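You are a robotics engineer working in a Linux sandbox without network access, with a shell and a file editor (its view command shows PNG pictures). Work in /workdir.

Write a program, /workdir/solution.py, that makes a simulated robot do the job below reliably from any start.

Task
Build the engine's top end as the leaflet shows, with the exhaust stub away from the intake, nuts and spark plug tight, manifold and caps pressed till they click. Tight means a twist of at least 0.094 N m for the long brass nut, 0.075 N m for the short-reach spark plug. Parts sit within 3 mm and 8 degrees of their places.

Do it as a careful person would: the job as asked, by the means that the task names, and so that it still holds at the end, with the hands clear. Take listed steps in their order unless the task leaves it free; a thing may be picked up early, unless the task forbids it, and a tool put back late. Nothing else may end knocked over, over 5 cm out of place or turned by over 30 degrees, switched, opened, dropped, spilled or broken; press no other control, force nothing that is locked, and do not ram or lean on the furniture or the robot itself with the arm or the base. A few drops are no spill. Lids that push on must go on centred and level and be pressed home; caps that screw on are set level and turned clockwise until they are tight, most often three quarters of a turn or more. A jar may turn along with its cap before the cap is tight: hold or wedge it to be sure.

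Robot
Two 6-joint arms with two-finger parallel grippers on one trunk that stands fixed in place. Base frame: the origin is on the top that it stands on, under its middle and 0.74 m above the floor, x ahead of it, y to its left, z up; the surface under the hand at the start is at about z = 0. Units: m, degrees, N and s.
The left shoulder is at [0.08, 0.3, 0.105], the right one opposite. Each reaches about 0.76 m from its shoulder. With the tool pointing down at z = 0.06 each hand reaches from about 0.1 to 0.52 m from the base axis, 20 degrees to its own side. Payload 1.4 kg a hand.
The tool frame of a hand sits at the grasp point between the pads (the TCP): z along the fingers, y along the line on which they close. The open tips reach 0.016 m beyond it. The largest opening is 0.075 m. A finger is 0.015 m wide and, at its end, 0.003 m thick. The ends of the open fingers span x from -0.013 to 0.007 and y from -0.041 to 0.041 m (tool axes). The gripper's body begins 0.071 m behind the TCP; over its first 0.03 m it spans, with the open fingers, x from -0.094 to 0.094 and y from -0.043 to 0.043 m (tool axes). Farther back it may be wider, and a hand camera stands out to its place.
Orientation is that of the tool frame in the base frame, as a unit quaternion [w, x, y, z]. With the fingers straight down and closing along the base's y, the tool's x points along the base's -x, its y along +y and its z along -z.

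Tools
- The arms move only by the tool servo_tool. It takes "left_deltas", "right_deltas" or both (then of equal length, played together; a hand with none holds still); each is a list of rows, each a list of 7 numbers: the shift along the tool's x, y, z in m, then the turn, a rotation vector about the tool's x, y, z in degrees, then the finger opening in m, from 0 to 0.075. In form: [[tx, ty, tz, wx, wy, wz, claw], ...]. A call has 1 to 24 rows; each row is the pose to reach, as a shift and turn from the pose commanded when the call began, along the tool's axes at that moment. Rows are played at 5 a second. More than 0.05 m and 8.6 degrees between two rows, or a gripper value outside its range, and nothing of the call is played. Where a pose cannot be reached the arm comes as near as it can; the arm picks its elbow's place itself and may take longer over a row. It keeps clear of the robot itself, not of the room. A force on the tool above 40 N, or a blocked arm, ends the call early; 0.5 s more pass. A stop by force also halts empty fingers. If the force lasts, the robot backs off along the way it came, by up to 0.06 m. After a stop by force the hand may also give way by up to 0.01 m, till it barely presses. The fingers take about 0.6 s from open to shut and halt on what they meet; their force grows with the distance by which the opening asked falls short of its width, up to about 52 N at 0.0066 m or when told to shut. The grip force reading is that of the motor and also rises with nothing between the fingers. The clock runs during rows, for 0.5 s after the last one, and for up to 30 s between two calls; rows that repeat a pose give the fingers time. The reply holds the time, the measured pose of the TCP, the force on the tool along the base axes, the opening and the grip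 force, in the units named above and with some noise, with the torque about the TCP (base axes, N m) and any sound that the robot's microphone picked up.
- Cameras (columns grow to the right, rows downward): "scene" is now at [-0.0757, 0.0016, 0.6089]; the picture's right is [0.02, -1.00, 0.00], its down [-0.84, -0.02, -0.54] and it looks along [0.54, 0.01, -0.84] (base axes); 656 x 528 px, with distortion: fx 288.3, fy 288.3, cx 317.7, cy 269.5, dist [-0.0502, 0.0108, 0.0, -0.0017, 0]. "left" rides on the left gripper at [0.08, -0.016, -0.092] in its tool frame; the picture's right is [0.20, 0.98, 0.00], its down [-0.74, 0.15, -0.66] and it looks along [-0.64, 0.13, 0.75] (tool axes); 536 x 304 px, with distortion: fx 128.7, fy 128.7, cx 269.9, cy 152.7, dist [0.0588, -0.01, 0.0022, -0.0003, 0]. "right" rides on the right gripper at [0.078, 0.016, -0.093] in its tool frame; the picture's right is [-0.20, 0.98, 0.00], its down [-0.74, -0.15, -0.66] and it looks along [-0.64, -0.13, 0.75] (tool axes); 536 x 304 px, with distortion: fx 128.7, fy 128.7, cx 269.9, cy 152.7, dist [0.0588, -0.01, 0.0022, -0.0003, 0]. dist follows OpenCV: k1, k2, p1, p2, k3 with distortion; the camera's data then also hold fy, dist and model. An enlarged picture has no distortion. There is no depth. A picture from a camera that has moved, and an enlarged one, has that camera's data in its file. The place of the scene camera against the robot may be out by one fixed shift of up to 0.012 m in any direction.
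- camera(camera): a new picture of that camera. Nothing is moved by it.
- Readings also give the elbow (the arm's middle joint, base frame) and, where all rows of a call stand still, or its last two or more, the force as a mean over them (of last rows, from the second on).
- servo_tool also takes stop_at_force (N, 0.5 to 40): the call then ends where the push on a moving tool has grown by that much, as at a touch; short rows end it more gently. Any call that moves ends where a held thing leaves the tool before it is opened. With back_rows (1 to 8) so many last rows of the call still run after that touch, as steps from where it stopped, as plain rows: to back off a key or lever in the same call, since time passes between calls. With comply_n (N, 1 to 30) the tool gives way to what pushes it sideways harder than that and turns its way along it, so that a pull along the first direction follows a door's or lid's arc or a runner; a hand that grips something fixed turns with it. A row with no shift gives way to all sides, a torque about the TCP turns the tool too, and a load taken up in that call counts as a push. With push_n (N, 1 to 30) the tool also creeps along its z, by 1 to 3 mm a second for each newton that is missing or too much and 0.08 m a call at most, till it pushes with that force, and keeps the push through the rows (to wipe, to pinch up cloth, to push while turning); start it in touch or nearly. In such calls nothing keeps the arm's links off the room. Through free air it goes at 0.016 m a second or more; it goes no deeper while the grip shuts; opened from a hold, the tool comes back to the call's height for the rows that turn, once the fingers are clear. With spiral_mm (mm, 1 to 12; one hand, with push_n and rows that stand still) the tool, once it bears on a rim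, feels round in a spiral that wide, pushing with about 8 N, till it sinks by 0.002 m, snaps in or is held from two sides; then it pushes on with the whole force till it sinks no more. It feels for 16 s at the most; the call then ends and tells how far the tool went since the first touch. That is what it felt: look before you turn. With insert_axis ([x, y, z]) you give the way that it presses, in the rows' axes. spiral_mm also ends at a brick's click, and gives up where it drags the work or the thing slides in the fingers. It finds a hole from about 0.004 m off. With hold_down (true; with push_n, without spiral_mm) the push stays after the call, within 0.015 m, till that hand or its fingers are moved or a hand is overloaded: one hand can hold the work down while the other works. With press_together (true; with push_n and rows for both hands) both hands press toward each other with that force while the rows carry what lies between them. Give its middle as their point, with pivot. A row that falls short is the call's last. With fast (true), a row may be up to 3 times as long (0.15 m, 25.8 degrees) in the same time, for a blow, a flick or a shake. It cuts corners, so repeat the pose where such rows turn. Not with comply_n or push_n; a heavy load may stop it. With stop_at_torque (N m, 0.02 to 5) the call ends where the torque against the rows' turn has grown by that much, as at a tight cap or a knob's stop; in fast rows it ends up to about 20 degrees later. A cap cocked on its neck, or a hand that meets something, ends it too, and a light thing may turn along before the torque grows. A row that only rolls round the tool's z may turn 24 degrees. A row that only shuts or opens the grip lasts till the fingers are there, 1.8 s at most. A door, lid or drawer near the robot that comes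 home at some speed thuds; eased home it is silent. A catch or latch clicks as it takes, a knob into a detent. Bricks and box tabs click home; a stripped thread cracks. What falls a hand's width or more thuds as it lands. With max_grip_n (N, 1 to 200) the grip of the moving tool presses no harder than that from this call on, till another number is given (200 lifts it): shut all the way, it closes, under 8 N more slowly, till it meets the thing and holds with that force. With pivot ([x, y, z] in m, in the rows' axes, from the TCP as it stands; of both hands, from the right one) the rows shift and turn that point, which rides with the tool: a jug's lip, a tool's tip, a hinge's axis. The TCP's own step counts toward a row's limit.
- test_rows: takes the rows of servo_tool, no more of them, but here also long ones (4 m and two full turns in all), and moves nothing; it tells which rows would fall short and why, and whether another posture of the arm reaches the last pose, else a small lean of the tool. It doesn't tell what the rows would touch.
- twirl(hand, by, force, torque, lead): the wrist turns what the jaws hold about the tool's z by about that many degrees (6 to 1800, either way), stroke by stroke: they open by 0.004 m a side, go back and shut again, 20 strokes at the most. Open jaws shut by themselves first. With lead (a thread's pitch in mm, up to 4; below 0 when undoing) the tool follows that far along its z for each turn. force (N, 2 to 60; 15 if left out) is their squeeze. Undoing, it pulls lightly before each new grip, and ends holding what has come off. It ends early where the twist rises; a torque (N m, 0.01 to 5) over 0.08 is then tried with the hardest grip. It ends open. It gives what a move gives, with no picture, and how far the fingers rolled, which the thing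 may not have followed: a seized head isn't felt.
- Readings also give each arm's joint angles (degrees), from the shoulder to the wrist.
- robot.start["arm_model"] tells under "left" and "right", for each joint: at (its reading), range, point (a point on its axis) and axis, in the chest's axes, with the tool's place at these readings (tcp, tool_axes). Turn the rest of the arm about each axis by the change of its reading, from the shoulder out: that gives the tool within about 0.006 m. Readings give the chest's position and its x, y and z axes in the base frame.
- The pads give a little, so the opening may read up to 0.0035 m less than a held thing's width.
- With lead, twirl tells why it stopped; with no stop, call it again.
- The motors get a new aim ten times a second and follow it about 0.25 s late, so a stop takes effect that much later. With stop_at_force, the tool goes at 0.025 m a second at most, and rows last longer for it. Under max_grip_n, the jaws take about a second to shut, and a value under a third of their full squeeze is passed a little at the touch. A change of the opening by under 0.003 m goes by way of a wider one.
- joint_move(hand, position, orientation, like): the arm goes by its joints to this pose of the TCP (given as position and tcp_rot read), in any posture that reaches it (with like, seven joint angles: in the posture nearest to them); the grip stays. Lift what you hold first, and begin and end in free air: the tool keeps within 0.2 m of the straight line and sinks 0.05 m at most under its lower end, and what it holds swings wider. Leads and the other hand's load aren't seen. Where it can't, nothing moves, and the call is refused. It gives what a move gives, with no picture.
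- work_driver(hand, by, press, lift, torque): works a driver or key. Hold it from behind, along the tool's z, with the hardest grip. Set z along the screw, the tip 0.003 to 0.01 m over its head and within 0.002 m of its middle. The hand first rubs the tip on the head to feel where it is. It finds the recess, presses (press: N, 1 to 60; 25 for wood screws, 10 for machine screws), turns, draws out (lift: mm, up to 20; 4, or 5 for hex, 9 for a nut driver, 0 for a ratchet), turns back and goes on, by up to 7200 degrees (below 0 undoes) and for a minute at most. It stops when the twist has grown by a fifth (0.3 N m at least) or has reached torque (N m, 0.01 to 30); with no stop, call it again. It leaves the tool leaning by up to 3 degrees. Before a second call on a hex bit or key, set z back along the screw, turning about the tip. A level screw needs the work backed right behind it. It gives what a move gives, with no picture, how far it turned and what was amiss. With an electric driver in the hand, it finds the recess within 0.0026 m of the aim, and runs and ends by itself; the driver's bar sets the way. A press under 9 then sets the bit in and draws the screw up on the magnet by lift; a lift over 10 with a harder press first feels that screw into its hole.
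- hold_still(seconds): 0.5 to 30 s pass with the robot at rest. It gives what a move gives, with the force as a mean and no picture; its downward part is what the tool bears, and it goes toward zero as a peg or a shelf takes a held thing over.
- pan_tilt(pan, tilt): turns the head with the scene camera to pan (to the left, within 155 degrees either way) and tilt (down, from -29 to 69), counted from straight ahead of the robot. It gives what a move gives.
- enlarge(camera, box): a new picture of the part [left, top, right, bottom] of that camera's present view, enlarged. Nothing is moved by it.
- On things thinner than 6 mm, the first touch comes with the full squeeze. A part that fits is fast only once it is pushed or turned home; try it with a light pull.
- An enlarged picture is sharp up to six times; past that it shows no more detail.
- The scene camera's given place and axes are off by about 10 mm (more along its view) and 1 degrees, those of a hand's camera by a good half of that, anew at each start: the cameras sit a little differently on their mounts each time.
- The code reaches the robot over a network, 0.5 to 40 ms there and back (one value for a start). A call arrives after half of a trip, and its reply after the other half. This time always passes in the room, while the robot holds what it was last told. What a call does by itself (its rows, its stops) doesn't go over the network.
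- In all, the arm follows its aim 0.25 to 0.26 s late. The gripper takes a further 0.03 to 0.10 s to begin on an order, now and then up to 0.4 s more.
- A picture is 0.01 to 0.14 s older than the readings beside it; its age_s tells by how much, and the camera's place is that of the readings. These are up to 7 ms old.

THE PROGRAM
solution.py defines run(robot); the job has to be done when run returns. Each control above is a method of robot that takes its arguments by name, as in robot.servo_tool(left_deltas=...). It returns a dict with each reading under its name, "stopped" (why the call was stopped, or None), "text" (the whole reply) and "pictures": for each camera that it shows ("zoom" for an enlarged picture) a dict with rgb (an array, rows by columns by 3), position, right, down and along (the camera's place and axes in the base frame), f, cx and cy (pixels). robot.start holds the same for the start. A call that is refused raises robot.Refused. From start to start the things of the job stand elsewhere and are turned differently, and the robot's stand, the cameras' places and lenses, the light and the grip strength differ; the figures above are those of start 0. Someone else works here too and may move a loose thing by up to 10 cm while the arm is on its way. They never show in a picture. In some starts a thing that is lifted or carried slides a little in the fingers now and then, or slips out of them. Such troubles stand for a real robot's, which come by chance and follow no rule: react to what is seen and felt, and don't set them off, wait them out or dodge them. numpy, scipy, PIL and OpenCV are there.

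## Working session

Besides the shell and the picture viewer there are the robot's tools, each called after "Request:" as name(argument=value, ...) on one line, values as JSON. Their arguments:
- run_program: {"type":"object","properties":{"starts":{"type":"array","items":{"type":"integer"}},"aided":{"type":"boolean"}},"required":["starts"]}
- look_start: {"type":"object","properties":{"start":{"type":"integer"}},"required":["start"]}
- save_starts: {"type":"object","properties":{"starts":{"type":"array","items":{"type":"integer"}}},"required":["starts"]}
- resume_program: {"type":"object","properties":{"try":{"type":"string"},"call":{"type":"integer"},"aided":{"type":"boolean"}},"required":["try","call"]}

Start 0 reads:
time: 0.0
left_position: [0.3979, 0.296, 0.1122]
left_tcp_rot: [-0.009, 0.0, 1.0, -0.003]
left_contact_force: [-0.4, -0.9, 0.0]
left_ft_torque: [0.0, 0.0, 0.03]
left_grip_width: 0.075
left_grasp_force: 0.2
left_joint angles: [0.4, 25.6, 0.0, 76.2, 79.2, 89.6, 0.4]
left_elbow: [0.1941, 0.2991, 0.3429]
right_position: [0.399, -0.2962, 0.1191]
right_tcp_rot: [-0.014, 0.0, 1.0, 0.004]
right_contact_force: [0.5, 0.2, 0.0]
right_ft_torque: [0.01, -0.05, 0.01]
right_grip_width: 0.075
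right_grasp_force: 0.1
right_joint angles: [0.4, 26.5, 0.0, 73.4, 81.7, 89.6, 0.4]
right_elbow: [0.1982, -0.2992, 0.3411]
chest position: [-0.0001, 0.0001, 0.1051]
chest axes: [[1.0, 0.0, 0.0], [0.0, 1.0, 0.0], [0.0, 0.0, 1.0]]
head pan, tilt: [1.1, 57.3]
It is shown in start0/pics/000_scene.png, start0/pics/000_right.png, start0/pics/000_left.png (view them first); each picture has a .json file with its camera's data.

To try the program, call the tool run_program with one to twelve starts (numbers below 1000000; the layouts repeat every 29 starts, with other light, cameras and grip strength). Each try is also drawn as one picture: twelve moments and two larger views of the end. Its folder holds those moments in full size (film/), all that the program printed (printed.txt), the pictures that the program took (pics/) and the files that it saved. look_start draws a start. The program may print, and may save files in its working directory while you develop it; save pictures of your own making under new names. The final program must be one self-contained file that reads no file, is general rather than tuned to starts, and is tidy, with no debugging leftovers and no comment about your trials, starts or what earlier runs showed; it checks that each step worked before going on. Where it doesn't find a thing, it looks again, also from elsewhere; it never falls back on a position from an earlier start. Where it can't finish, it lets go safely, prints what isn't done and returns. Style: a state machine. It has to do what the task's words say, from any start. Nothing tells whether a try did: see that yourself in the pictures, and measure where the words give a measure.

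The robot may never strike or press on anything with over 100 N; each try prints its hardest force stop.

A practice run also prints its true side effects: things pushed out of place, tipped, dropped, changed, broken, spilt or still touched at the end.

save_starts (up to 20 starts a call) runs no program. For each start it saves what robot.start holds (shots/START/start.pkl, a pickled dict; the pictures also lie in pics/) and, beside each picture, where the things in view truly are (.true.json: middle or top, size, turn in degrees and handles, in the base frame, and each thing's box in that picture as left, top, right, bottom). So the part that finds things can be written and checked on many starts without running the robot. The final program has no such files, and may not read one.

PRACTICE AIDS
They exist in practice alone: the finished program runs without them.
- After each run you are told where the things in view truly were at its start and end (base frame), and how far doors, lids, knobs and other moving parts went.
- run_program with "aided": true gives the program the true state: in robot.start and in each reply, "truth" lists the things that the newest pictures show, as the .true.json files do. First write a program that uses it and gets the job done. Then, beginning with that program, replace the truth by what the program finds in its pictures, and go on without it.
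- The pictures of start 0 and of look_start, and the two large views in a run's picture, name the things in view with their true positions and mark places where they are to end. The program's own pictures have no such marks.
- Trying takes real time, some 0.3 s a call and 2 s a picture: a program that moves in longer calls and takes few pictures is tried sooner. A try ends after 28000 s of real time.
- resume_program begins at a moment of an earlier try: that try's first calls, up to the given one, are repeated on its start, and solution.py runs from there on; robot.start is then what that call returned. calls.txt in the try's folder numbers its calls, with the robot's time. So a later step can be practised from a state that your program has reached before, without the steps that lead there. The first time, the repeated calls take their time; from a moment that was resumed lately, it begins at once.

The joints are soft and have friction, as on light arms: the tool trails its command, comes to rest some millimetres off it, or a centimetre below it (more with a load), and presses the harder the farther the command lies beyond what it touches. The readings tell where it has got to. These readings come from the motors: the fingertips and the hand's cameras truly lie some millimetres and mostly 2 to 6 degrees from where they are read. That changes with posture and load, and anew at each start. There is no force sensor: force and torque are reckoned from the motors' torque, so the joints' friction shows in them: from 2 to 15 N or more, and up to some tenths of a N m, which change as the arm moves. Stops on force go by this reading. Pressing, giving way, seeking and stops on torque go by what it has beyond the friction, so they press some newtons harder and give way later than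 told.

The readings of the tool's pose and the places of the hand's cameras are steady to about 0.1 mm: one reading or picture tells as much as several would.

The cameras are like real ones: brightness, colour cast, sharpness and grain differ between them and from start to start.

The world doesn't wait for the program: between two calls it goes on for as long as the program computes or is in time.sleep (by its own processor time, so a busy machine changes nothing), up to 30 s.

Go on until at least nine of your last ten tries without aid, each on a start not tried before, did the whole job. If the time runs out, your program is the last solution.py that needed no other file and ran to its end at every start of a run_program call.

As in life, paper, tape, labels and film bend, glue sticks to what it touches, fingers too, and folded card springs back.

```bash
cd /workdir; ls -laR . | head -50; cat start0/pics/*.json; nproc; free -g; python3 -c "import cv2, scipy, numpy; print(cv2.__version__, scipy.__version__, numpy.__version__)"
```

```text
.:
total 16
drwxr-xr-x  4 agent agent 4096 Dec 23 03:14 .
drwxr-xr-x 22 root  root  4096 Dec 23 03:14 ..
drwxr-xr-x  2 agent agent 4096 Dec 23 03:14 pics
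drwxr-xr-x  3 agent agent 4096 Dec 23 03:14 start0

./pics:
total 8
drwxr-xr-x 2 agent agent 4096 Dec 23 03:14 .
drwxr-xr-x 4 agent agent 4096 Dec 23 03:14 ..

./start0:
total 12
drwxr-xr-x 3 agent agent 4096 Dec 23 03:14 .
drwxr-xr-x 4 agent agent 4096 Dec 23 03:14 ..
drwxr-xr-x 2 agent agent 4096 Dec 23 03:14 pics

./start0/pics:
total 972
drwxr-xr-x 2 agent agent   4096 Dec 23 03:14 .
drwxr-xr-x 3 agent agent   4096 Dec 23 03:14 ..
-rw-r--r-- 1 agent agent    275 Jan  1  1970 000_left.json
-rw-r--r-- 1 agent agent 244797 Jan  1  1970 000_left.png
-rw-r--r-- 1 agent agent    276 Jan  1  1970 000_right.json
-rw-r--r-- 1 agent agent 233171 Jan  1  1970 000_right.png
-rw-r--r-- 1 agent agent    275 Jan  1  1970 000_scene.json
-rw-r--r-- 1 agent agent 493880 Jan  1  1970 000_scene.png
{"position": [0.3197, 0.2796, 0.2051], "right": [-0.2038, 0.979, -0.0031], "down": [0.7508, 0.1583, 0.6414], "along": [0.6284, 0.1284, -0.7672], "f": 128.7, "cx": 269.9, "cy": 152.7, "fy": 128.7, "dist": [0.0588, -0.01, 0.0022, -0.0003, 0], "model": "radial", "age_s": 0.042}{"position": [0.3241, -0.2799, 0.2148], "right": [0.2025, 0.9793, 0.0003], "down": [0.7573, -0.1568, 0.634], "along": [0.6209, -0.1281, -0.7733], "f": 128.7, "cx": 269.9, "cy": 152.7, "fy": 128.7, "dist": [0.0588, -0.01, 0.0022, -0.0003, 0], "model": "radial", "age_s": 0.019}{"position": [-0.0757, 0.0016, 0.6089], "right": [0.0192, -0.9998, 0.0], "down": [-0.8413, -0.0162, -0.5404], "along": [0.5403, 0.0104, -0.8414], "f": 288.3, "cx": 317.7, "cy": 269.5, "fy": 288.3, "dist": [-0.0502, 0.0108, 0.0, -0.0017, 0], "model": "radial", "age_s": 0.043}2
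               total        used        free      shared  buff/cache   available
Mem:               3           0           3           0           0           3
Swap:              0           0           0
4.12.0 1.16.1 2.3.5
```

View /workdir/start0/pics/000_scene.png

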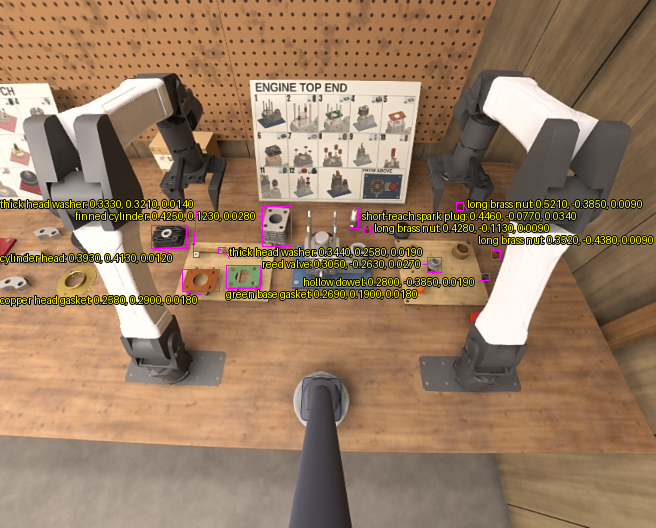

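View /workdir/start0/pics/000_right.png

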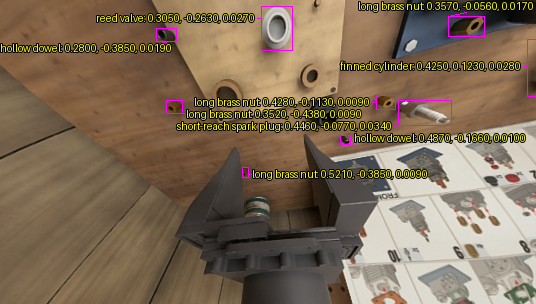

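View /workdir/start0/pics/000_left.png

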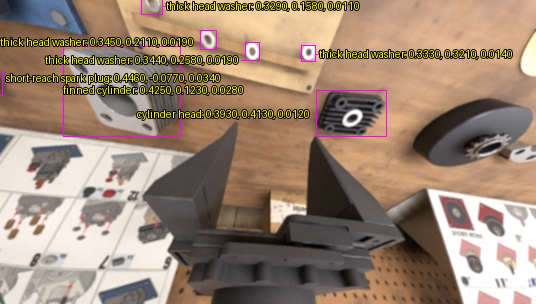

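Request:
save_starts(starts=[0,1,2,3,4,5,6,7,8,9,10,11,12,13,14,15,16,17,18,19])

```text
shots/0: start.pkl, pics/000_scene.true.json, pics/000_right.true.json, pics/000_left.true.json
shots/1: start.pkl, pics/000_scene.true.json, pics/000_right.true.json, pics/000_left.true.json
shots/2: start.pkl, pics/000_scene.true.json, pics/000_right.true.json, pics/000_left.true.json
shots/3: start.pkl, pics/000_scene.true.json, pics/000_right.true.json, pics/000_left.true.json
shots/4: start.pkl, pics/000_scene.true.json, pics/000_right.true.json, pics/000_left.true.json
shots/5: start.pkl, pics/000_scene.true.json, pics/000_right.true.json, pics/000_left.true.json
shots/6: start.pkl, pics/000_scene.true.json, pics/000_right.true.json, pics/000_left.true.json
shots/7: start.pkl, pics/000_scene.true.json, pics/000_right.true.json, pics/000_left.true.json
shots/8: start.pkl, pics/000_scene.true.json, pics/000_right.true.json, pics/000_left.true.json
shots/9: start.pkl, pics/000_scene.true.json, pics/000_right.true.json, pics/000_left.true.json
shots/10: start.pkl, pics/000_scene.true.json, pics/000_right.true.json, pics/000_left.true.json
shots/11: start.pkl, pics/000_scene.true.json, pics/000_right.true.json, pics/000_left.true.json
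shots/12: start.pkl, pics/000_scene.true.json, pics/000_right.true.json, pics/000_left.true.json
shots/13: start.pkl, pics/000_scene.true.json, pics/000_right.true.json, pics/000_left.true.json
shots/14: start.pkl, pics/000_scene.true.json, pics/000_right.true.json, pics/000_left.true.json
shots/15: start.pkl, pics/000_scene.true.json, pics/000_right.true.json, pics/000_left.true.json
shots/16: start.pkl, pics/000_scene.true.json, pics/000_right.true.json, pics/000_left.true.json
shots/17: start.pkl, pics/000_scene.true.json, pics/000_right.true.json, pics/000_left.true.json
shots/18: start.pkl, pics/000_scene.true.json, pics/000_right.true.json, pics/000_left.true.json
shots/19: start.pkl, pics/000_scene.true.json, pics/000_right.true.json, pics/000_left.true.json
```

```bash
cd /workdir; ls -R shots/0; cat shots/0/pics/*scene.true.json; python3 -c "
import pickle
d=pickle.load(open('shots/0/start.pkl','rb'))
for k,v in d.items():
    if k=='pictures':
        for c,p in v.items(): print(c,{a:(b if a!='rgb' else b.shape) for a,b in p.items()})
    else: print(k,v)
"
```

```text
shots/0:
pics
start.pkl

shots/0/pics:
000_left.json
000_left.png
000_left.true.json
000_right.json
000_right.png
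000_right.true.json
000_scene.json
000_scene.png
000_scene.true.json
{"time_s": 0.0, "things": [{"name": "hollow dowel", "centre": [0.487, -0.166, 0.01], "size": [0.01, 0.01, 0.019], "yaw": 64.0, "tilt": 0, "foot_top_z": [0.0, 0.019]}, {"name": "hollow dowel", "centre": [0.28, -0.385, 0.019], "size": [0.01, 0.01, 0.019], "yaw": -111.0, "tilt": 0, "foot_top_z": [0.009, 0.028], "box": [481, 273, 489, 280]}, {"name": "green base gasket", "centre": [0.269, 0.19, 0.018], "size": [0.078, 0.058, 0.001], "yaw": -86.0, "tilt": 0, "foot_top_z": [0.017, 0.018], "box": [226, 265, 260, 288]}, {"name": "finned cylinder", "centre": [0.425, 0.123, 0.028], "size": [0.093, 0.058, 0.056], "yaw": 174.0, "tilt": 0, "foot_top_z": [0.0, 0.056], "box": [262, 206, 291, 246]}, {"name": "copper head gasket", "centre": [0.258, 0.29, 0.018], "size": [0.078, 0.058, 0.001], "yaw": -90.0, "tilt": 0, "foot_top_z": [0.017, 0.018], "box": [182, 269, 219, 291]}, {"name": "cylinder head", "centre": [0.393, 0.413, 0.012], "size": [0.078, 0.058, 0.024], "yaw": -84.0, "tilt": 0, "foot_top_z": [0.0, 0.024], "box": [151, 225, 186, 248]}, {"name": "thick head washer", "centre": [0.333, 0.321, 0.014], "size": [0.015, 0.015, 0.003], "yaw": -89.0, "tilt": 27, "foot_top_z": [0.009, 0.018], "box": [193, 251, 199, 257]}, {"name": "thick head washer", "centre": [0.344, 0.258, 0.019], "size": [0.015, 0.015, 0.003], "yaw": -90.0, "tilt": 0, "foot_top_z": [0.017, 0.02], "box": [218, 247, 225, 253]}, {"name": "thick head washer", "centre": [0.345, 0.211, 0.019], "size": [0.015, 0.015, 0.003], "yaw": -90.0, "tilt": 0, "foot_top_z": [0.017, 0.02]}, {"name": "thick head washer", "centre": [0.329, 0.158, 0.011], "size": [0.015, 0.015, 0.003], "yaw": -91.0, "tilt": 0, "foot_top_z": [0.009, 0.012]}, {"name": "reed valve", "centre":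 [0.305, -0.263, 0.027], "size": [0.032, 0.032, 0.035], "yaw": 134.0, "tilt": 0, "foot_top_z": [0.009, 0.044], "box": [427, 257, 441, 272]}, {"name": "long brass nut", "centre": [0.428, -0.113, 0.009], "size": [0.013, 0.015, 0.018], "yaw": -100.0, "tilt": 0, "foot_top_z": [0.0, 0.018], "box": [364, 225, 370, 233]}, {"name": "long brass nut", "centre": [0.352, -0.438, 0.009], "size": [0.013, 0.015, 0.018], "yaw": -122.0, "tilt": 0, "foot_top_z": [0.0, 0.018], "box": [491, 250, 500, 259]}, {"name": "long brass nut", "centre": [0.521, -0.385, 0.009], "size": [0.013, 0.015, 0.018], "yaw": -32.0, "tilt": 0, "foot_top_z": [0.0, 0.018], "box": [456, 202, 463, 210]}, {"name": "long brass nut", "centre": [0.357, -0.056, 0.017], "size": [0.013, 0.015, 0.018], "yaw": 15.0, "tilt": 0, "foot_top_z": [0.008, 0.026]}, {"name": "short-reach spark plug", "centre": [0.446, -0.077, 0.034], "size": [0.021, 0.024, 0.068], "yaw": 176.0, "tilt": 0, "foot_top_z": [0.0, 0.068], "box": [349, 207, 358, 228]}]}stopped None
text time: 0.0
left_position: [0.3979, 0.296, 0.1122]
left_tcp_rot: [-0.009, 0.0, 1.0, -0.003]
left_contact_force: [-0.4, -0.9, 0.0]
left_ft_torque: [0.0, 0.0, 0.03]
left_grip_width: 0.075
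left_grasp_force: 0.2
left_joint angles: [0.4, 25.6, 0.0, 76.2, 79.2, 89.6, 0.4]
left_elbow: [0.1941, 0.2991, 0.3429]
right_position: [0.399, -0.2962, 0.1191]
right_tcp_rot: [-0.014, 0.0, 1.0, 0.004]
right_contact_force: [0.5, 0.2, 0.0]
right_ft_torque: [0.01, -0.05, 0.01]
right_grip_width: 0.075
right_grasp_force: 0.1
right_joint angles: [0.4, 26.5, 0.0, 73.4, 81.7, 89.6, 0.4]
right_elbow: [0.1982, -0.2992, 0.3411]
chest position: [-0.0001, 0.0001, 0.1051]
chest axes: [[1.0, 0.0, 0.0], [0.0, 1.0, 0.0], [0.0, 0.0, 1.0]]
head pan, tilt: [1.1, 57.3]
time 0.0
left_position [0.3979, 0.296, 0.1122]
left_tcp_rot [-0.009, 0.0, 1.0, -0.003]
left_contact_force [-0.4, -0.9, 0.0]
left_ft_torque [0.0, 0.0, 0.03]
left_grip_width 0.075
left_grasp_force 0.2
left_joint angles [0.4, 25.6, 0.0, 76.2, 79.2, 89.6, 0.4]
left_elbow [0.1941, 0.2991, 0.3429]
right_position [0.399, -0.2962, 0.1191]
right_tcp_rot [-0.014, 0.0, 1.0, 0.004]
right_contact_force [0.5, 0.2, 0.0]
right_ft_torque [0.01, -0.05, 0.01]
right_grip_width 0.075
right_grasp_force 0.1
right_joint angles [0.4, 26.5, 0.0, 73.4, 81.7, 89.6, 0.4]
right_elbow [0.1982, -0.2992, 0.3411]
chest position [-0.0001, 0.0001, 0.1051]
chest axes [[1.0, 0.0, 0.0], [0.0, 1.0, 0.0], [0.0, 0.0, 1.0]]
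head pan, tilt [1.1, 57.3]
scene {'position': array([-0.0757,  0.0016,  0.6089]), 'right': array([ 0.0192, -0.9998,  0.    ]), 'down': array([-0.8413, -0.0162, -0.5404]), 'along': array([ 0.5403,  0.0104, -0.8414]), 'f': 288.3, 'cx': 317.7, 'cy': 269.5, 'fy': 288.3, 'dist': array([-0.0502,  0.0108,  0.    , -0.0017,  0.    ]), 'model': 'radial', 'age_s': 0.043, 'rgb': (528, 656, 3)}
right {'position': array([ 0.3241, -0.2799,  0.2148]), 'right': array([2.025e-01, 9.793e-01, 3.000e-04]), 'down': array([ 0.7573, -0.1568,  0.634 ]), 'along': array([ 0.6209, -0.1281, -0.7733]), 'f': 128.7, 'cx': 269.9, 'cy': 152.7, 'fy': 128.7, 'dist': array([ 0.0588, -0.01  ,  0.0022, -0.0003,  0.    ]), 'model': 'radial', 'age_s': 0.019, 'rgb': (304, 536, 3)}
left {'position': array([0.3197, 0.2796, 0.2051]), 'right': array([-0.2038,  0.979 , -0.0031]), 'down': array([0.7508, 0.1583, 0.6414]), 'along': array([ 0.6284,  0.1284, -0.7672]), 'f': 128.7, 'cx': 269.9, 'cy': 152.7, 'fy': 128.7, 'dist': array([ 0.0588, -0.01  ,  0.0022, -0.0003,  0.    ]), 'model': 'radial', 'age_s': 0.042, 'rgb': (304, 536, 3)}
arm_model {'left': {'at': [0.4, 25.62, 0.0, 76.19, 79.21, 89.58, 0.41], 'range': [[-148.0, 173.0], [-88.0, 118.0], [0.0, 0.0], [2.0, 175.0], [-88.0, 88.0], [2.0, 178.0], [-118.0, 118.0]], 'point': [[0.06, 0.3, -0.0409], [0.08, 0.2998, 0.0], [0.08, 0.2998, 0.0], [0.1941, 0.299, 0.2381], [0.4462, 0.2973, 0.2467], [0.4844, 0.2971, 0.172], [0.4443, 0.2971, 0.1374]], 'axis': [[0.0, 0.0, -1.0], [0.0069, 1.0, 0.0], [0.0, 0.0, 0.0], [0.0069, 1.0, 0.0], [0.0069, 1.0, 0.0], [0.9998, -0.0069, -0.0178], [0.0178, 0.0071, 0.9998]], 'slides': [False, False, False, False, False, False, False], 'tcp': [0.398, 0.2961, 0.0072], 'tool_axes': [[-0.9998, -0.0002, 0.0178], [-0.0003, 1.0, -0.0071], [-0.0178, -0.0071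, -0.9998]]}, 'right': {'at': [0.38, 26.54, 0.0, 73.4, 81.66, 89.62, 0.38], 'range': [[-148.0, 173.0], [-88.0, 118.0], [0.0, 0.0], [2.0, 175.0], [-88.0, 88.0], [2.0, 178.0], [-118.0, 118.0]], 'point': [[0.06, -0.3, -0.0409], [0.08, -0.2998, 0.0], [0.08, -0.2998, 0.0], [0.198, -0.2991, 0.2362], [0.4497, -0.2974, 0.253], [0.4871, -0.2971, 0.1779], [0.4466, -0.2972, 0.1438]], 'axis': [[0.0, 0.0, 1.0], [-0.0067, 1.0, 0.0], [0.0, 0.0, 0.0], [-0.0067, 1.0, 0.0], [-0.0067, 1.0, 0.0], [-0.9996, -0.0067, 0.0279], [-0.0279, 0.0065, -0.9996]], 'slides': [False, False, False, False, False, False, False], 'tcp': [0.399, -0.2963, 0.014], 'tool_axes': [[-0.9996, -0.0001, 0.0279], [0.0001, 1.0, 0.0065], [-0.0279, 0.0065, -0.9996]]}}
```

```bash
cd /workdir; cat > solution.py <<'EOF'
import numpy as np
def run(robot):
    print(robot.start.keys())
    print([a for a in dir(robot) if not a.startswith('_')])
    for t in robot.start.get('truth',[]): print(t)
    for box in ([245,75,425,210],[245,75,340,150],[330,75,425,150],[245,130,340,205],[330,130,425,205],[275,200,385,300],[170,200,290,310],[390,200,510,320]):
        r=robot.enlarge(camera='scene',box=box)
        print(r['text'], {k:(v if k!='rgb' else v.shape) for k,v in r['pictures']['zoom'].items()})
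        print(r.get('truth'))
EOF
```

```text
(no output)
```

Request:
run_program(starts=[0], aided=true)

```text
start 0: the program ran to its end; ended at 0 s after 8 calls; force stops 0; side effects: none; picture: runs/002_start0/film.png
truly, at the start (base frame, m): hollow dowel middle [0.487, -0.166, 0.01], turned 64.0 degrees; hollow dowel middle [0.28, -0.385, 0.019], turned -111.0 degrees; green base gasket middle [0.269, 0.19, 0.018], turned -86.0 degrees; finned cylinder middle [0.425, 0.123, 0.028], turned 174.0 degrees; copper head gasket middle [0.258, 0.29, 0.018], turned -90.0 degrees; cylinder head middle [0.393, 0.413, 0.012], turned -84.0 degrees; thick head washer middle [0.333, 0.321, 0.014], turned -89.0 degrees; thick head washer middle [0.344, 0.258, 0.019], turned -90.0 degrees; thick head washer middle [0.345, 0.211, 0.019], turned -90.0 degrees; thick head washer middle [0.329, 0.158, 0.011], turned -91.0 degrees; reed valve middle [0.305, -0.263, 0.027], turned 134.0 degrees; long brass nut middle [0.428, -0.113, 0.009], turned -100.0 degrees; long brass nut middle [0.352, -0.438, 0.009], turned -122.0 degrees; long brass nut middle [0.521, -0.385, 0.009], turned -32.0 degrees; long brass nut middle [0.357, -0.056, 0.017], turned 15.0 degrees; short-reach spark plug middle [0.446, -0.077, 0.034], turned 176.0 degrees
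truly, at the end (base frame, m): hollow dowel middle [0.487, -0.166, 0.01], turned 64.0 degrees; hollow dowel middle [0.28, -0.385, 0.019], turned -111.0 degrees; green base gasket middle [0.269, 0.19, 0.018], turned -86.0 degrees; finned cylinder middle [0.425, 0.123, 0.028], turned 174.0 degrees; copper head gasket middle [0.258, 0.29, 0.018], turned -90.0 degrees; cylinder head middle [0.393, 0.413, 0.012], turned -84.0 degrees; thick head washer middle [0.333, 0.321, 0.014], turned -89.0 degrees; thick head washer middle [0.344, 0.258, 0.019], turned -90.0 degrees; thick head washer middle [0.345, 0.211, 0.019], turned -90.0 degrees; thick head washer middle [0.329, 0.158, 0.011], turned -91.0 degrees; reed valve middle [0.305, -0.263, 0.027], turned 134.0 degrees; long brass nut middle [0.428, -0.113, 0.009], turned -100.0 degrees; long brass nut middle [0.352, -0.438, 0.009], turned -122.0 degrees; long brass nut middle [0.521, -0.385, 0.009], turned -32.0 degrees; long brass nut middle [0.357, -0.056, 0.017], turned 15.0 degrees; short-reach spark plug middle [0.446, -0.077, 0.034], turned 176.0 degrees
0.0162, -0.5404]), 'along': array([ 0.5403,  0.0104, -0.8414]), 'f': 1234.9, 'cx': -250.9, 'cy': 305.5, 'age_s': 0.046, 'rgb': (527, 656, 3)}
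[{'name': 'hollow dowel', 'centre': [0.487, -0.166, 0.01], 'size': [0.01, 0.01, 0.019], 'yaw': 64.0, 'tilt': 0, 'foot_top_z': [0.0, 0.019]}, {'name': 'hollow dowel', 'centre': [0.28, -0.385, 0.019], 'size': [0.01, 0.01, 0.019], 'yaw': -111.0, 'tilt': 0, 'foot_top_z': [0.009, 0.028]}, {'name': 'green base gasket', 'centre': [0.269, 0.19, 0.018], 'size': [0.078, 0.058, 0.001], 'yaw': -86.0, 'tilt': 0, 'foot_top_z': [0.017, 0.018]}, {'name': 'finned cylinder', 'centre': [0.425, 0.123, 0.028], 'size': [0.093, 0.058, 0.056], 'yaw': 174.0, 'tilt': 0, 'foot_top_z': [0.0, 0.056]}, {'name': 'copper head gasket', 'centre': [0.258, 0.29, 0.018], 'size': [0.078, 0.058, 0.001], 'yaw': -90.0, 'tilt': 0, 'foot_top_z': [0.017, 0.018]}, {'name': 'cylinder head', 'centre': [0.393, 0.413, 0.012], 'size': [0.078, 0.058, 0.024], 'yaw': -84.0, 'tilt': 0, 'foot_top_z': [0.0, 0.024]}, {'name': 'thick head washer', 'centre': [0.333, 0.321, 0.014], 'size': [0.015, 0.015, 0.003], 'yaw': -89.0, 'tilt': 27, 'foot_top_z': [0.009, 0.018]}, {'name': 'thick head washer', 'centre': [0.344, 0.258, 0.019], 'size': [0.015, 0.015, 0.003], 'yaw': -90.0, 'tilt': 0, 'foot_top_z': [0.017, 0.02]}, {'name': 'thick head washer', 'centre': [0.345, 0.211, 0.019], 'size': [0.015, 0.015, 0.003], 'yaw': -90.0, 'tilt': 0, 'foot_top_z': [0.017, 0.02]}, {'name': 'thick head washer', 'centre': [0.329, 0.158, 0.011], 'size': [0.015, 0.015, 0.003], 'yaw': -91.0, 'tilt': 0, 'foot_top_z': [0.009, 0.012]}, {'name': 'reed valve', 'centre': [0.305, -0.263, 0.027], 'size': [0.032, 0.032, 0.035], 'yaw': 134.0, 'tilt': 0, 'foot_top_z': [0.009, 0.044]}, {'name': 'long brass nut', 'centre': [0.428, -0.113, 0.009], 'size': [0.013, 0.015, 0.018], 'yaw': -100.0, 'tilt': 0, 'foot_top_z': [0.0, 0.018]}, {'name': 'long brass nut', 'centre':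 [0.352, -0.438, 0.009], 'size': [0.013, 0.015, 0.018], 'yaw': -122.0, 'tilt': 0, 'foot_top_z': [0.0, 0.018]}, {'name': 'long brass nut', 'centre': [0.521, -0.385, 0.009], 'size': [0.013, 0.015, 0.018], 'yaw': -32.0, 'tilt': 0, 'foot_top_z': [0.0, 0.018]}, {'name': 'long brass nut', 'centre': [0.357, -0.056, 0.017], 'size': [0.013, 0.015, 0.018], 'yaw': 15.0, 'tilt': 0, 'foot_top_z': [0.008, 0.026]}, {'name': 'short-reach spark plug', 'centre': [0.446, -0.077, 0.034], 'size': [0.021, 0.024, 0.068], 'yaw': 176.0, 'tilt': 0, 'foot_top_z': [0.0, 0.068]}]
```

```bash
cd /workdir; ls -R runs/002_start0; cut -c1-600 runs/002_start0/printed.txt | head -30; cat runs/002_start0/calls.txt
```

```text
runs/002_start0:
calls.txt
film
film.png
pics
printed.txt
solution.py

runs/002_start0/film:
00_0s.png
01_0s.png
02_0s.png
03_0s.png
04_0s.png
05_0s.png
06_0s.png
07_0s.png
08_0s.png
09_0s.png
10_0s.png
11_0s.png

runs/002_start0/pics:
000_left.json
000_left.png
000_right.json
000_right.png
000_scene.json
000_scene.png
001_zoom.json
001_zoom.png
002_zoom.json
002_zoom.png
003_zoom.json
003_zoom.png
004_zoom.json
004_zoom.png
005_zoom.json
005_zoom.png
006_zoom.json
006_zoom.png
007_zoom.json
007_zoom.png
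008_zoom.json
008_zoom.png
dict_keys(['stopped', 'text', 'time', 'left_position', 'left_tcp_rot', 'left_contact_force', 'left_ft_torque', 'left_grip_width', 'left_grasp_force', 'left_joint angles', 'left_elbow', 'right_position', 'right_tcp_rot', 'right_contact_force', 'right_ft_torque', 'right_grip_width', 'right_grasp_force', 'right_joint angles', 'right_elbow', 'chest position', 'chest axes', 'head pan, tilt', 'truth', 'pictures', 'arm_model'])
['Refused', 'start']
{'name': 'hollow dowel', 'centre': [0.487, -0.166, 0.01], 'size': [0.01, 0.01, 0.019], 'yaw': 64.0, 'tilt': 0, 'foot_top_z': [0.0, 0.019]}
{'name': 'hollow dowel', 'centre': [0.28, -0.385, 0.019], 'size': [0.01, 0.01, 0.019], 'yaw': -111.0, 'tilt': 0, 'foot_top_z': [0.009, 0.028]}
{'name': 'green base gasket', 'centre': [0.269, 0.19, 0.018], 'size': [0.078, 0.058, 0.001], 'yaw': -86.0, 'tilt': 0, 'foot_top_z': [0.017, 0.018]}
{'name': 'finned cylinder', 'centre': [0.425, 0.123, 0.028], 'size': [0.093, 0.058, 0.056], 'yaw': 174.0, 'tilt': 0, 'foot_top_z': [0.0, 0.056]}
{'name': 'copper head gasket', 'centre': [0.258, 0.29, 0.018], 'size': [0.078, 0.058, 0.001], 'yaw': -90.0, 'tilt': 0, 'foot_top_z': [0.017, 0.018]}
{'name': 'cylinder head', 'centre': [0.393, 0.413, 0.012], 'size': [0.078, 0.058, 0.024], 'yaw': -84.0, 'tilt': 0, 'foot_top_z': [0.0, 0.024]}
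{'name': 'thick head washer', 'centre': [0.333, 0.321, 0.014], 'size': [0.015, 0.015, 0.003], 'yaw': -89.0, 'tilt': 27, 'foot_top_z': [0.009, 0.018]}
{'name': 'thick head washer', 'centre': [0.344, 0.258, 0.019], 'size': [0.015, 0.015, 0.003], 'yaw': -90.0, 'tilt': 0, 'foot_top_z': [0.017, 0.02]}
{'name': 'thick head washer', 'centre': [0.345, 0.211, 0.019], 'size': [0.015, 0.015, 0.003], 'yaw': -90.0, 'tilt': 0, 'foot_top_z': [0.017, 0.02]}
{'name': 'thick head washer', 'centre': [0.329, 0.158, 0.011], 'size': [0.015, 0.015, 0.003], 'yaw': -91.0, 'tilt': 0, 'foot_top_z': [0.009, 0.012]}
{'name': 'reed valve', 'centre': [0.305, -0.263, 0.027], 'size': [0.032, 0.032, 0.035], 'yaw': 134.0, 'tilt': 0, 'foot_top_z': [0.009, 0.044]}
{'name': 'long brass nut', 'centre': [0.428, -0.113, 0.009], 'size': [0.013, 0.015, 0.018], 'yaw': -100.0, 'tilt': 0, 'foot_top_z': [0.0, 0.018]}
{'name': 'long brass nut', 'centre': [0.352, -0.438, 0.009], 'size': [0.013, 0.015, 0.018], 'yaw': -122.0, 'tilt': 0, 'foot_top_z': [0.0, 0.018]}
{'name': 'long brass nut', 'centre': [0.521, -0.385, 0.009], 'size': [0.013, 0.015, 0.018], 'yaw': -32.0, 'tilt': 0, 'foot_top_z': [0.0, 0.018]}
{'name': 'long brass nut', 'centre': [0.357, -0.056, 0.017], 'size': [0.013, 0.015, 0.018], 'yaw': 15.0, 'tilt': 0, 'foot_top_z': [0.008, 0.026]}
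{'name': 'short-reach spark plug', 'centre': [0.446, -0.077, 0.034], 'size': [0.021, 0.024, 0.068], 'yaw': 176.0, 'tilt': 0, 'foot_top_z': [0.0, 0.068]}
3.55 times; it has an f, cx and cy of its own {'position': array([-0.0757,  0.0016,  0.6089]), 'right': array([ 0.0192, -0.9998,  0.    ]), 'down': array([-0.8413, -0.0162, -0.5404]), 'along': array([ 0.5403,  0.0104, -0.8414]), 'f': 1022.6, 'cx': 263.0, 'cy': 724.6, 'age_s': 0.04, 'rgb': (527, 656, 3)}
[{'name': 'hollow dowel', 'centre': [0.487, -0.166, 0.01], 'size': [0.01, 0.01, 0.019], 'yaw': 64.0, 'tilt': 0, 'foot_top_z': [0.0, 0.019]}, {'name': 'hollow dowel', 'centre': [0.28, -0.385, 0.019], 'size': [0.01, 0.01, 0.019], 'yaw': -111.0, 'tilt': 0, 'foot_top_z': [0.009, 0.028]}, {'name': 'green base gasket', 'centre': [0.269, 0.19, 0.018], 'size': [0.078, 0.058, 0.001], 'yaw': -86.0, 'tilt': 0, 'foot_top_z': [0.017, 0.018]}, {'name': 'finned cylinder', 'centre': [0.425, 0.123, 0.028], 'size': [0.093, 0.058, 0.056], 'yaw': 174.0, 'tilt': 0, 'foot_top_z': [0.0, 0.056]}, {'name': 'copper hea
6.71 times; it has an f, cx and cy of its own {'position': array([-0.0757,  0.0016,  0.6089]), 'right': array([ 0.0192, -0.9998,  0.    ]), 'down': array([-0.8413, -0.0162, -0.5404]), 'along': array([ 0.5403,  0.0104, -0.8414]), 'f': 1935.6, 'cx': 499.6, 'cy': 1336.6, 'age_s': 0.036, 'rgb': (527, 656, 3)}
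[{'name': 'hollow dowel', 'centre': [0.487, -0.166, 0.01], 'size': [0.01, 0.01, 0.019], 'yaw': 64.0, 'tilt': 0, 'foot_top_z': [0.0, 0.019]}, {'name': 'hollow dowel', 'centre': [0.28, -0.385, 0.019], 'size': [0.01, 0.01, 0.019], 'yaw': -111.0, 'tilt': 0, 'foot_top_z': [0.009, 0.028]}, {'name': 'green base gasket', 'centre': [0.269, 0.19, 0.018], 'size': [0.078, 0.058, 0.001], 'yaw': -86.0, 'tilt': 0, 'foot_top_z': [0.017, 0.018]}, {'name': 'finned cylinder', 'centre': [0.425, 0.123, 0.028], 'size': [0.093, 0.058, 0.056], 'yaw': 174.0, 'tilt': 0, 'foot_top_z': [0.0, 0.056]}, {'name': 'copper hea
6.62 times; it has an f, cx and cy of its own {'position': array([-0.0757,  0.0016,  0.6089]), 'right': array([ 0.0192, -0.9998,  0.    ]), 'down': array([-0.8413, -0.0162, -0.5404]), 'along': array([ 0.5403,  0.0104, -0.8414]), 'f': 1907.5, 'cx': -79.7, 'cy': 1324.8, 'age_s': 0.023, 'rgb': (527, 656, 3)}
[{'name': 'hollow dowel', 'centre': [0.487, -0.166, 0.01], 'size': [0.01, 0.01, 0.019], 'yaw': 64.0, 'tilt': 0, 'foot_top_z': [0.0, 0.019]}, {'name': 'hollow dowel', 'centre': [0.28, -0.385, 0.019], 'size': [0.01, 0.01, 0.019], 'yaw': -111.0, 'tilt': 0, 'foot_top_z': [0.009, 0.028]}, {'name': 'green base gasket', 'centre': [0.269, 0.19, 0.018], 'size': [0.078, 0.058, 0.001], 'yaw': -86.0, 'tilt': 0, 'foot_top_z': [0.017, 0.018]}, {'name': 'finned cylinder', 'centre': [0.425, 0.123, 0.028], 'size': [0.093, 0.058, 0.056], 'yaw': 174.0, 'tilt': 0, 'foot_top_z': [0.0, 0.056]}, {'name': 'copper hea
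6.82 times; it has an f, cx and cy of its own {'position': array([-0.0757,  0.0016,  0.6089]), 'right': array([ 0.0192, -0.9998,  0.    ]), 'down': array([-0.8413, -0.0162, -0.5404]), 'along': array([ 0.5403,  0.0104, -0.8414]), 'f': 1964.9, 'cx': 501.3, 'cy': 966.0, 'age_s': 0.043, 'rgb': (527, 656, 3)}
[{'name': 'hollow dowel', 'centre': [0.487, -0.166, 0.01], 'size': [0.01, 0.01, 0.019], 'yaw': 64.0, 'tilt': 0, 'foot_top_z': [0.0, 0.019]}, {'name': 'hollow dowel', 'centre': [0.28, -0.385, 0.019], 'size': [0.01, 0.01, 0.019], 'yaw': -111.0, 'tilt': 0, 'foot_top_z': [0.009, 0.028]}, {'name': 'green base gasket', 'centre': [0.269, 0.19, 0.018], 'size': [0.078, 0.058, 0.001], 'yaw': -86.0, 'tilt': 0, 'foot_top_z': [0.017, 0.018]}, {'name': 'finned cylinder', 'centre': [0.425, 0.123, 0.028], 'size': [0.093, 0.058, 0.056], 'yaw': 174.0, 'tilt': 0, 'foot_top_z': [0.0, 0.056]}, {'name': 'copper hea
6.75 times; it has an f, cx and cy of its own {'position': array([-0.0757,  0.0016,  0.6089]), 'right': array([ 0.0192, -0.9998,  0.    ]), 'down': array([-0.8413, -0.0162, -0.5404]), 'along': array([ 0.5403,  0.0104, -0.8414]), 'f': 1945.1, 'cx': -83.5, 'cy': 961.6, 'age_s': 0.053, 'rgb': (527, 656, 3)}
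[{'name': 'hollow dowel', 'centre': [0.487, -0.166, 0.01], 'size': [0.01, 0.01, 0.019], 'yaw': 64.0, 'tilt': 0, 'foot_top_z': [0.0, 0.019]}, {'name': 'hollow dowel', 'centre': [0.28, -0.385, 0.019], 'size': [0.01, 0.01, 0.019], 'yaw': -111.0, 'tilt': 0, 'foot_top_z': [0.009, 0.028]}, {'name': 'green base gasket', 'centre': [0.269, 0.19, 0.018], 'size': [0.078, 0.058, 0.001], 'yaw': -86.0, 'tilt': 0, 'foot_top_z': [0.017, 0.018]}, {'name': 'finned cylinder', 'centre': [0.425, 0.123, 0.028], 'size': [0.093, 0.058, 0.056], 'yaw': 174.0, 'tilt': 0, 'foot_top_z': [0.0, 0.056]}, {'name': 'copper hea
5.25 times; it has an f, cx and cy of its own {'position': array([-0.0757,  0.0016,  0.6089]), 'right': array([ 0.0192, -0.9998,  0.    ]), 'down': array([-0.8413, -0.0162, -0.5404]), 'along': array([ 0.5403,  0.0104, -0.8414]), 'f': 1512.5, 'cx': 262.3, 'cy': 366.7, 'age_s': 0.04, 'rgb': (527, 656, 3)}
[{'name': 'hollow dowel', 'centre': [0.487, -0.166, 0.01], 'size': [0.01, 0.01, 0.019], 'yaw': 64.0, 'tilt': 0, 'foot_top_z': [0.0, 0.019]}, {'name': 'hollow dowel', 'centre': [0.28, -0.385, 0.019], 'size': [0.01, 0.01, 0.019], 'yaw': -111.0, 'tilt': 0, 'foot_top_z': [0.009, 0.028]}, {'name': 'green base gasket', 'centre': [0.269, 0.19, 0.018], 'size': [0.078, 0.058, 0.001], 'yaw': -86.0, 'tilt': 0, 'foot_top_z': [0.017, 0.018]}, {'name': 'finned cylinder', 'centre': [0.425, 0.123, 0.028], 'size': [0.093, 0.058, 0.056], 'yaw': 174.0, 'tilt': 0, 'foot_top_z': [0.0, 0.056]}, {'name': 'copper hea
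1 0.0 s enlarge
2 0.1 s enlarge
3 0.1 s enlarge
4 0.1 s enlarge
5 0.1 s enlarge
6 0.1 s enlarge
7 0.1 s enlarge
8 0.2 s enlarge
```

View /workdir/runs/002_start0/film.png

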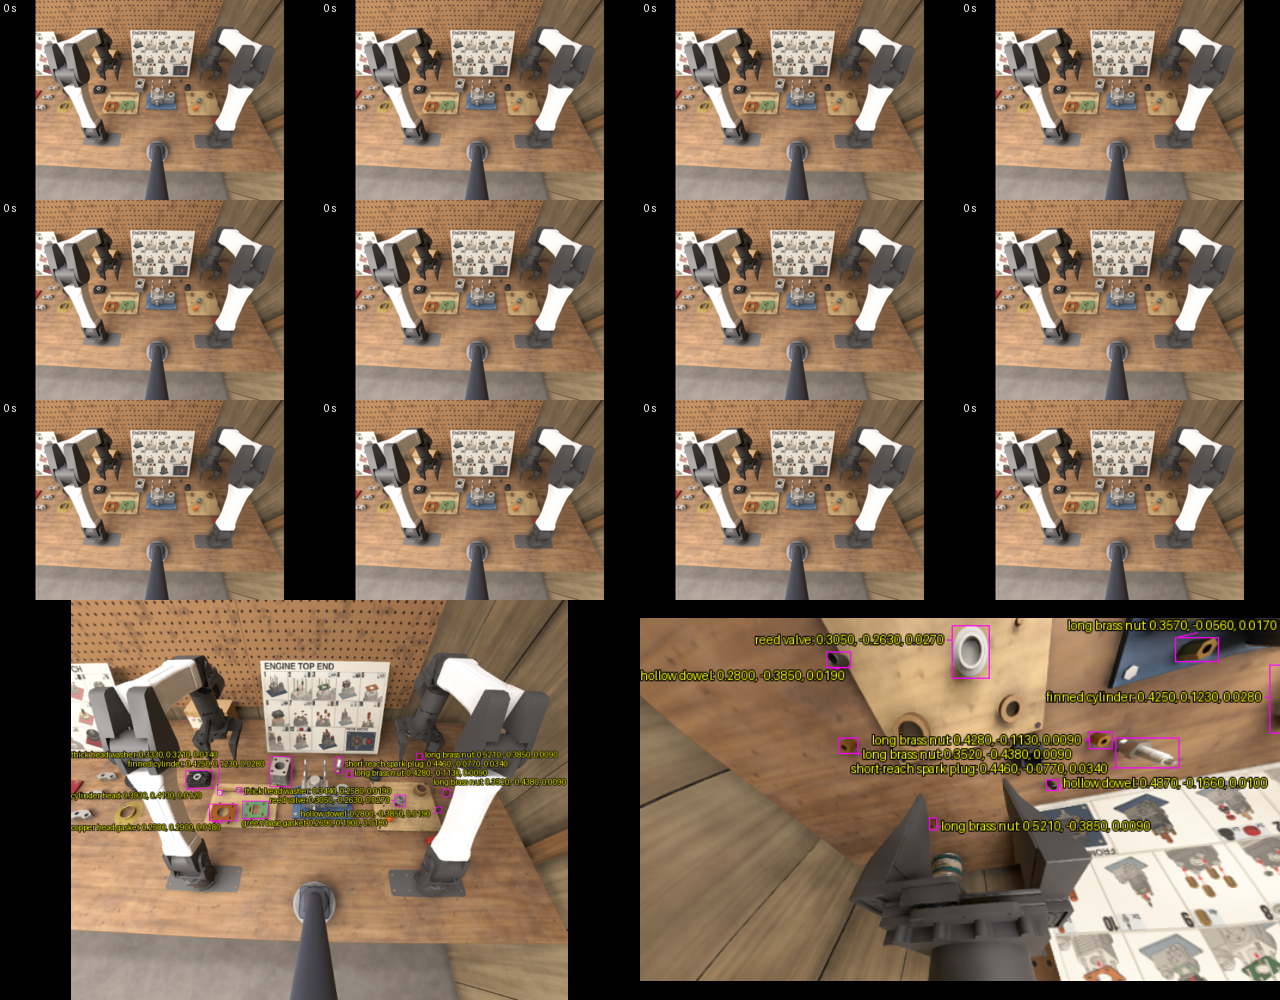

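```bash
cd /workdir; mkdir -p tmp; cat > mont.py <<'EOF'
import sys, cv2, numpy as np
def mont(files, cols, out, scale=1.0):
    ims=[cv2.imread(f) if isinstance(f,str) else f for f in files]
    if scale!=1: ims=[cv2.resize(i,None,fx=scale,fy=scale,interpolation=cv2.INTER_CUBIC if scale>1 else cv2.INTER_AREA) for i in ims]
    h=max(i.shape[0] for i in ims); w=max(i.shape[1] for i in ims)
    rows=(len(ims)+cols-1)//cols
    M=np.zeros((rows*h,cols*w,3),np.uint8)
    for k,i in enumerate(ims):
        M[(k//cols)*h:(k//cols)*h+i.shape[0],(k%cols)*w:(k%cols)*w+i.shape[1]]=i
    cv2.imwrite(out,M)
if __name__=='__main__':
    mont(sys.argv[4:],int(sys.argv[2]),sys.argv[1],float(sys.argv[3]))
EOF
P=runs/002_start0/pics; python3 mont.py tmp/a.png 2 1.3 $P/002_zoom.png $P/003_zoom.png $P/004_zoom.png $P/005_zoom.png;  python3 mont.py tmp/b.png 2 1 $P/006_zoom.png $P/007_zoom.png $P/008_zoom.png $P/000_scene.png
```

```text
(no output)
```

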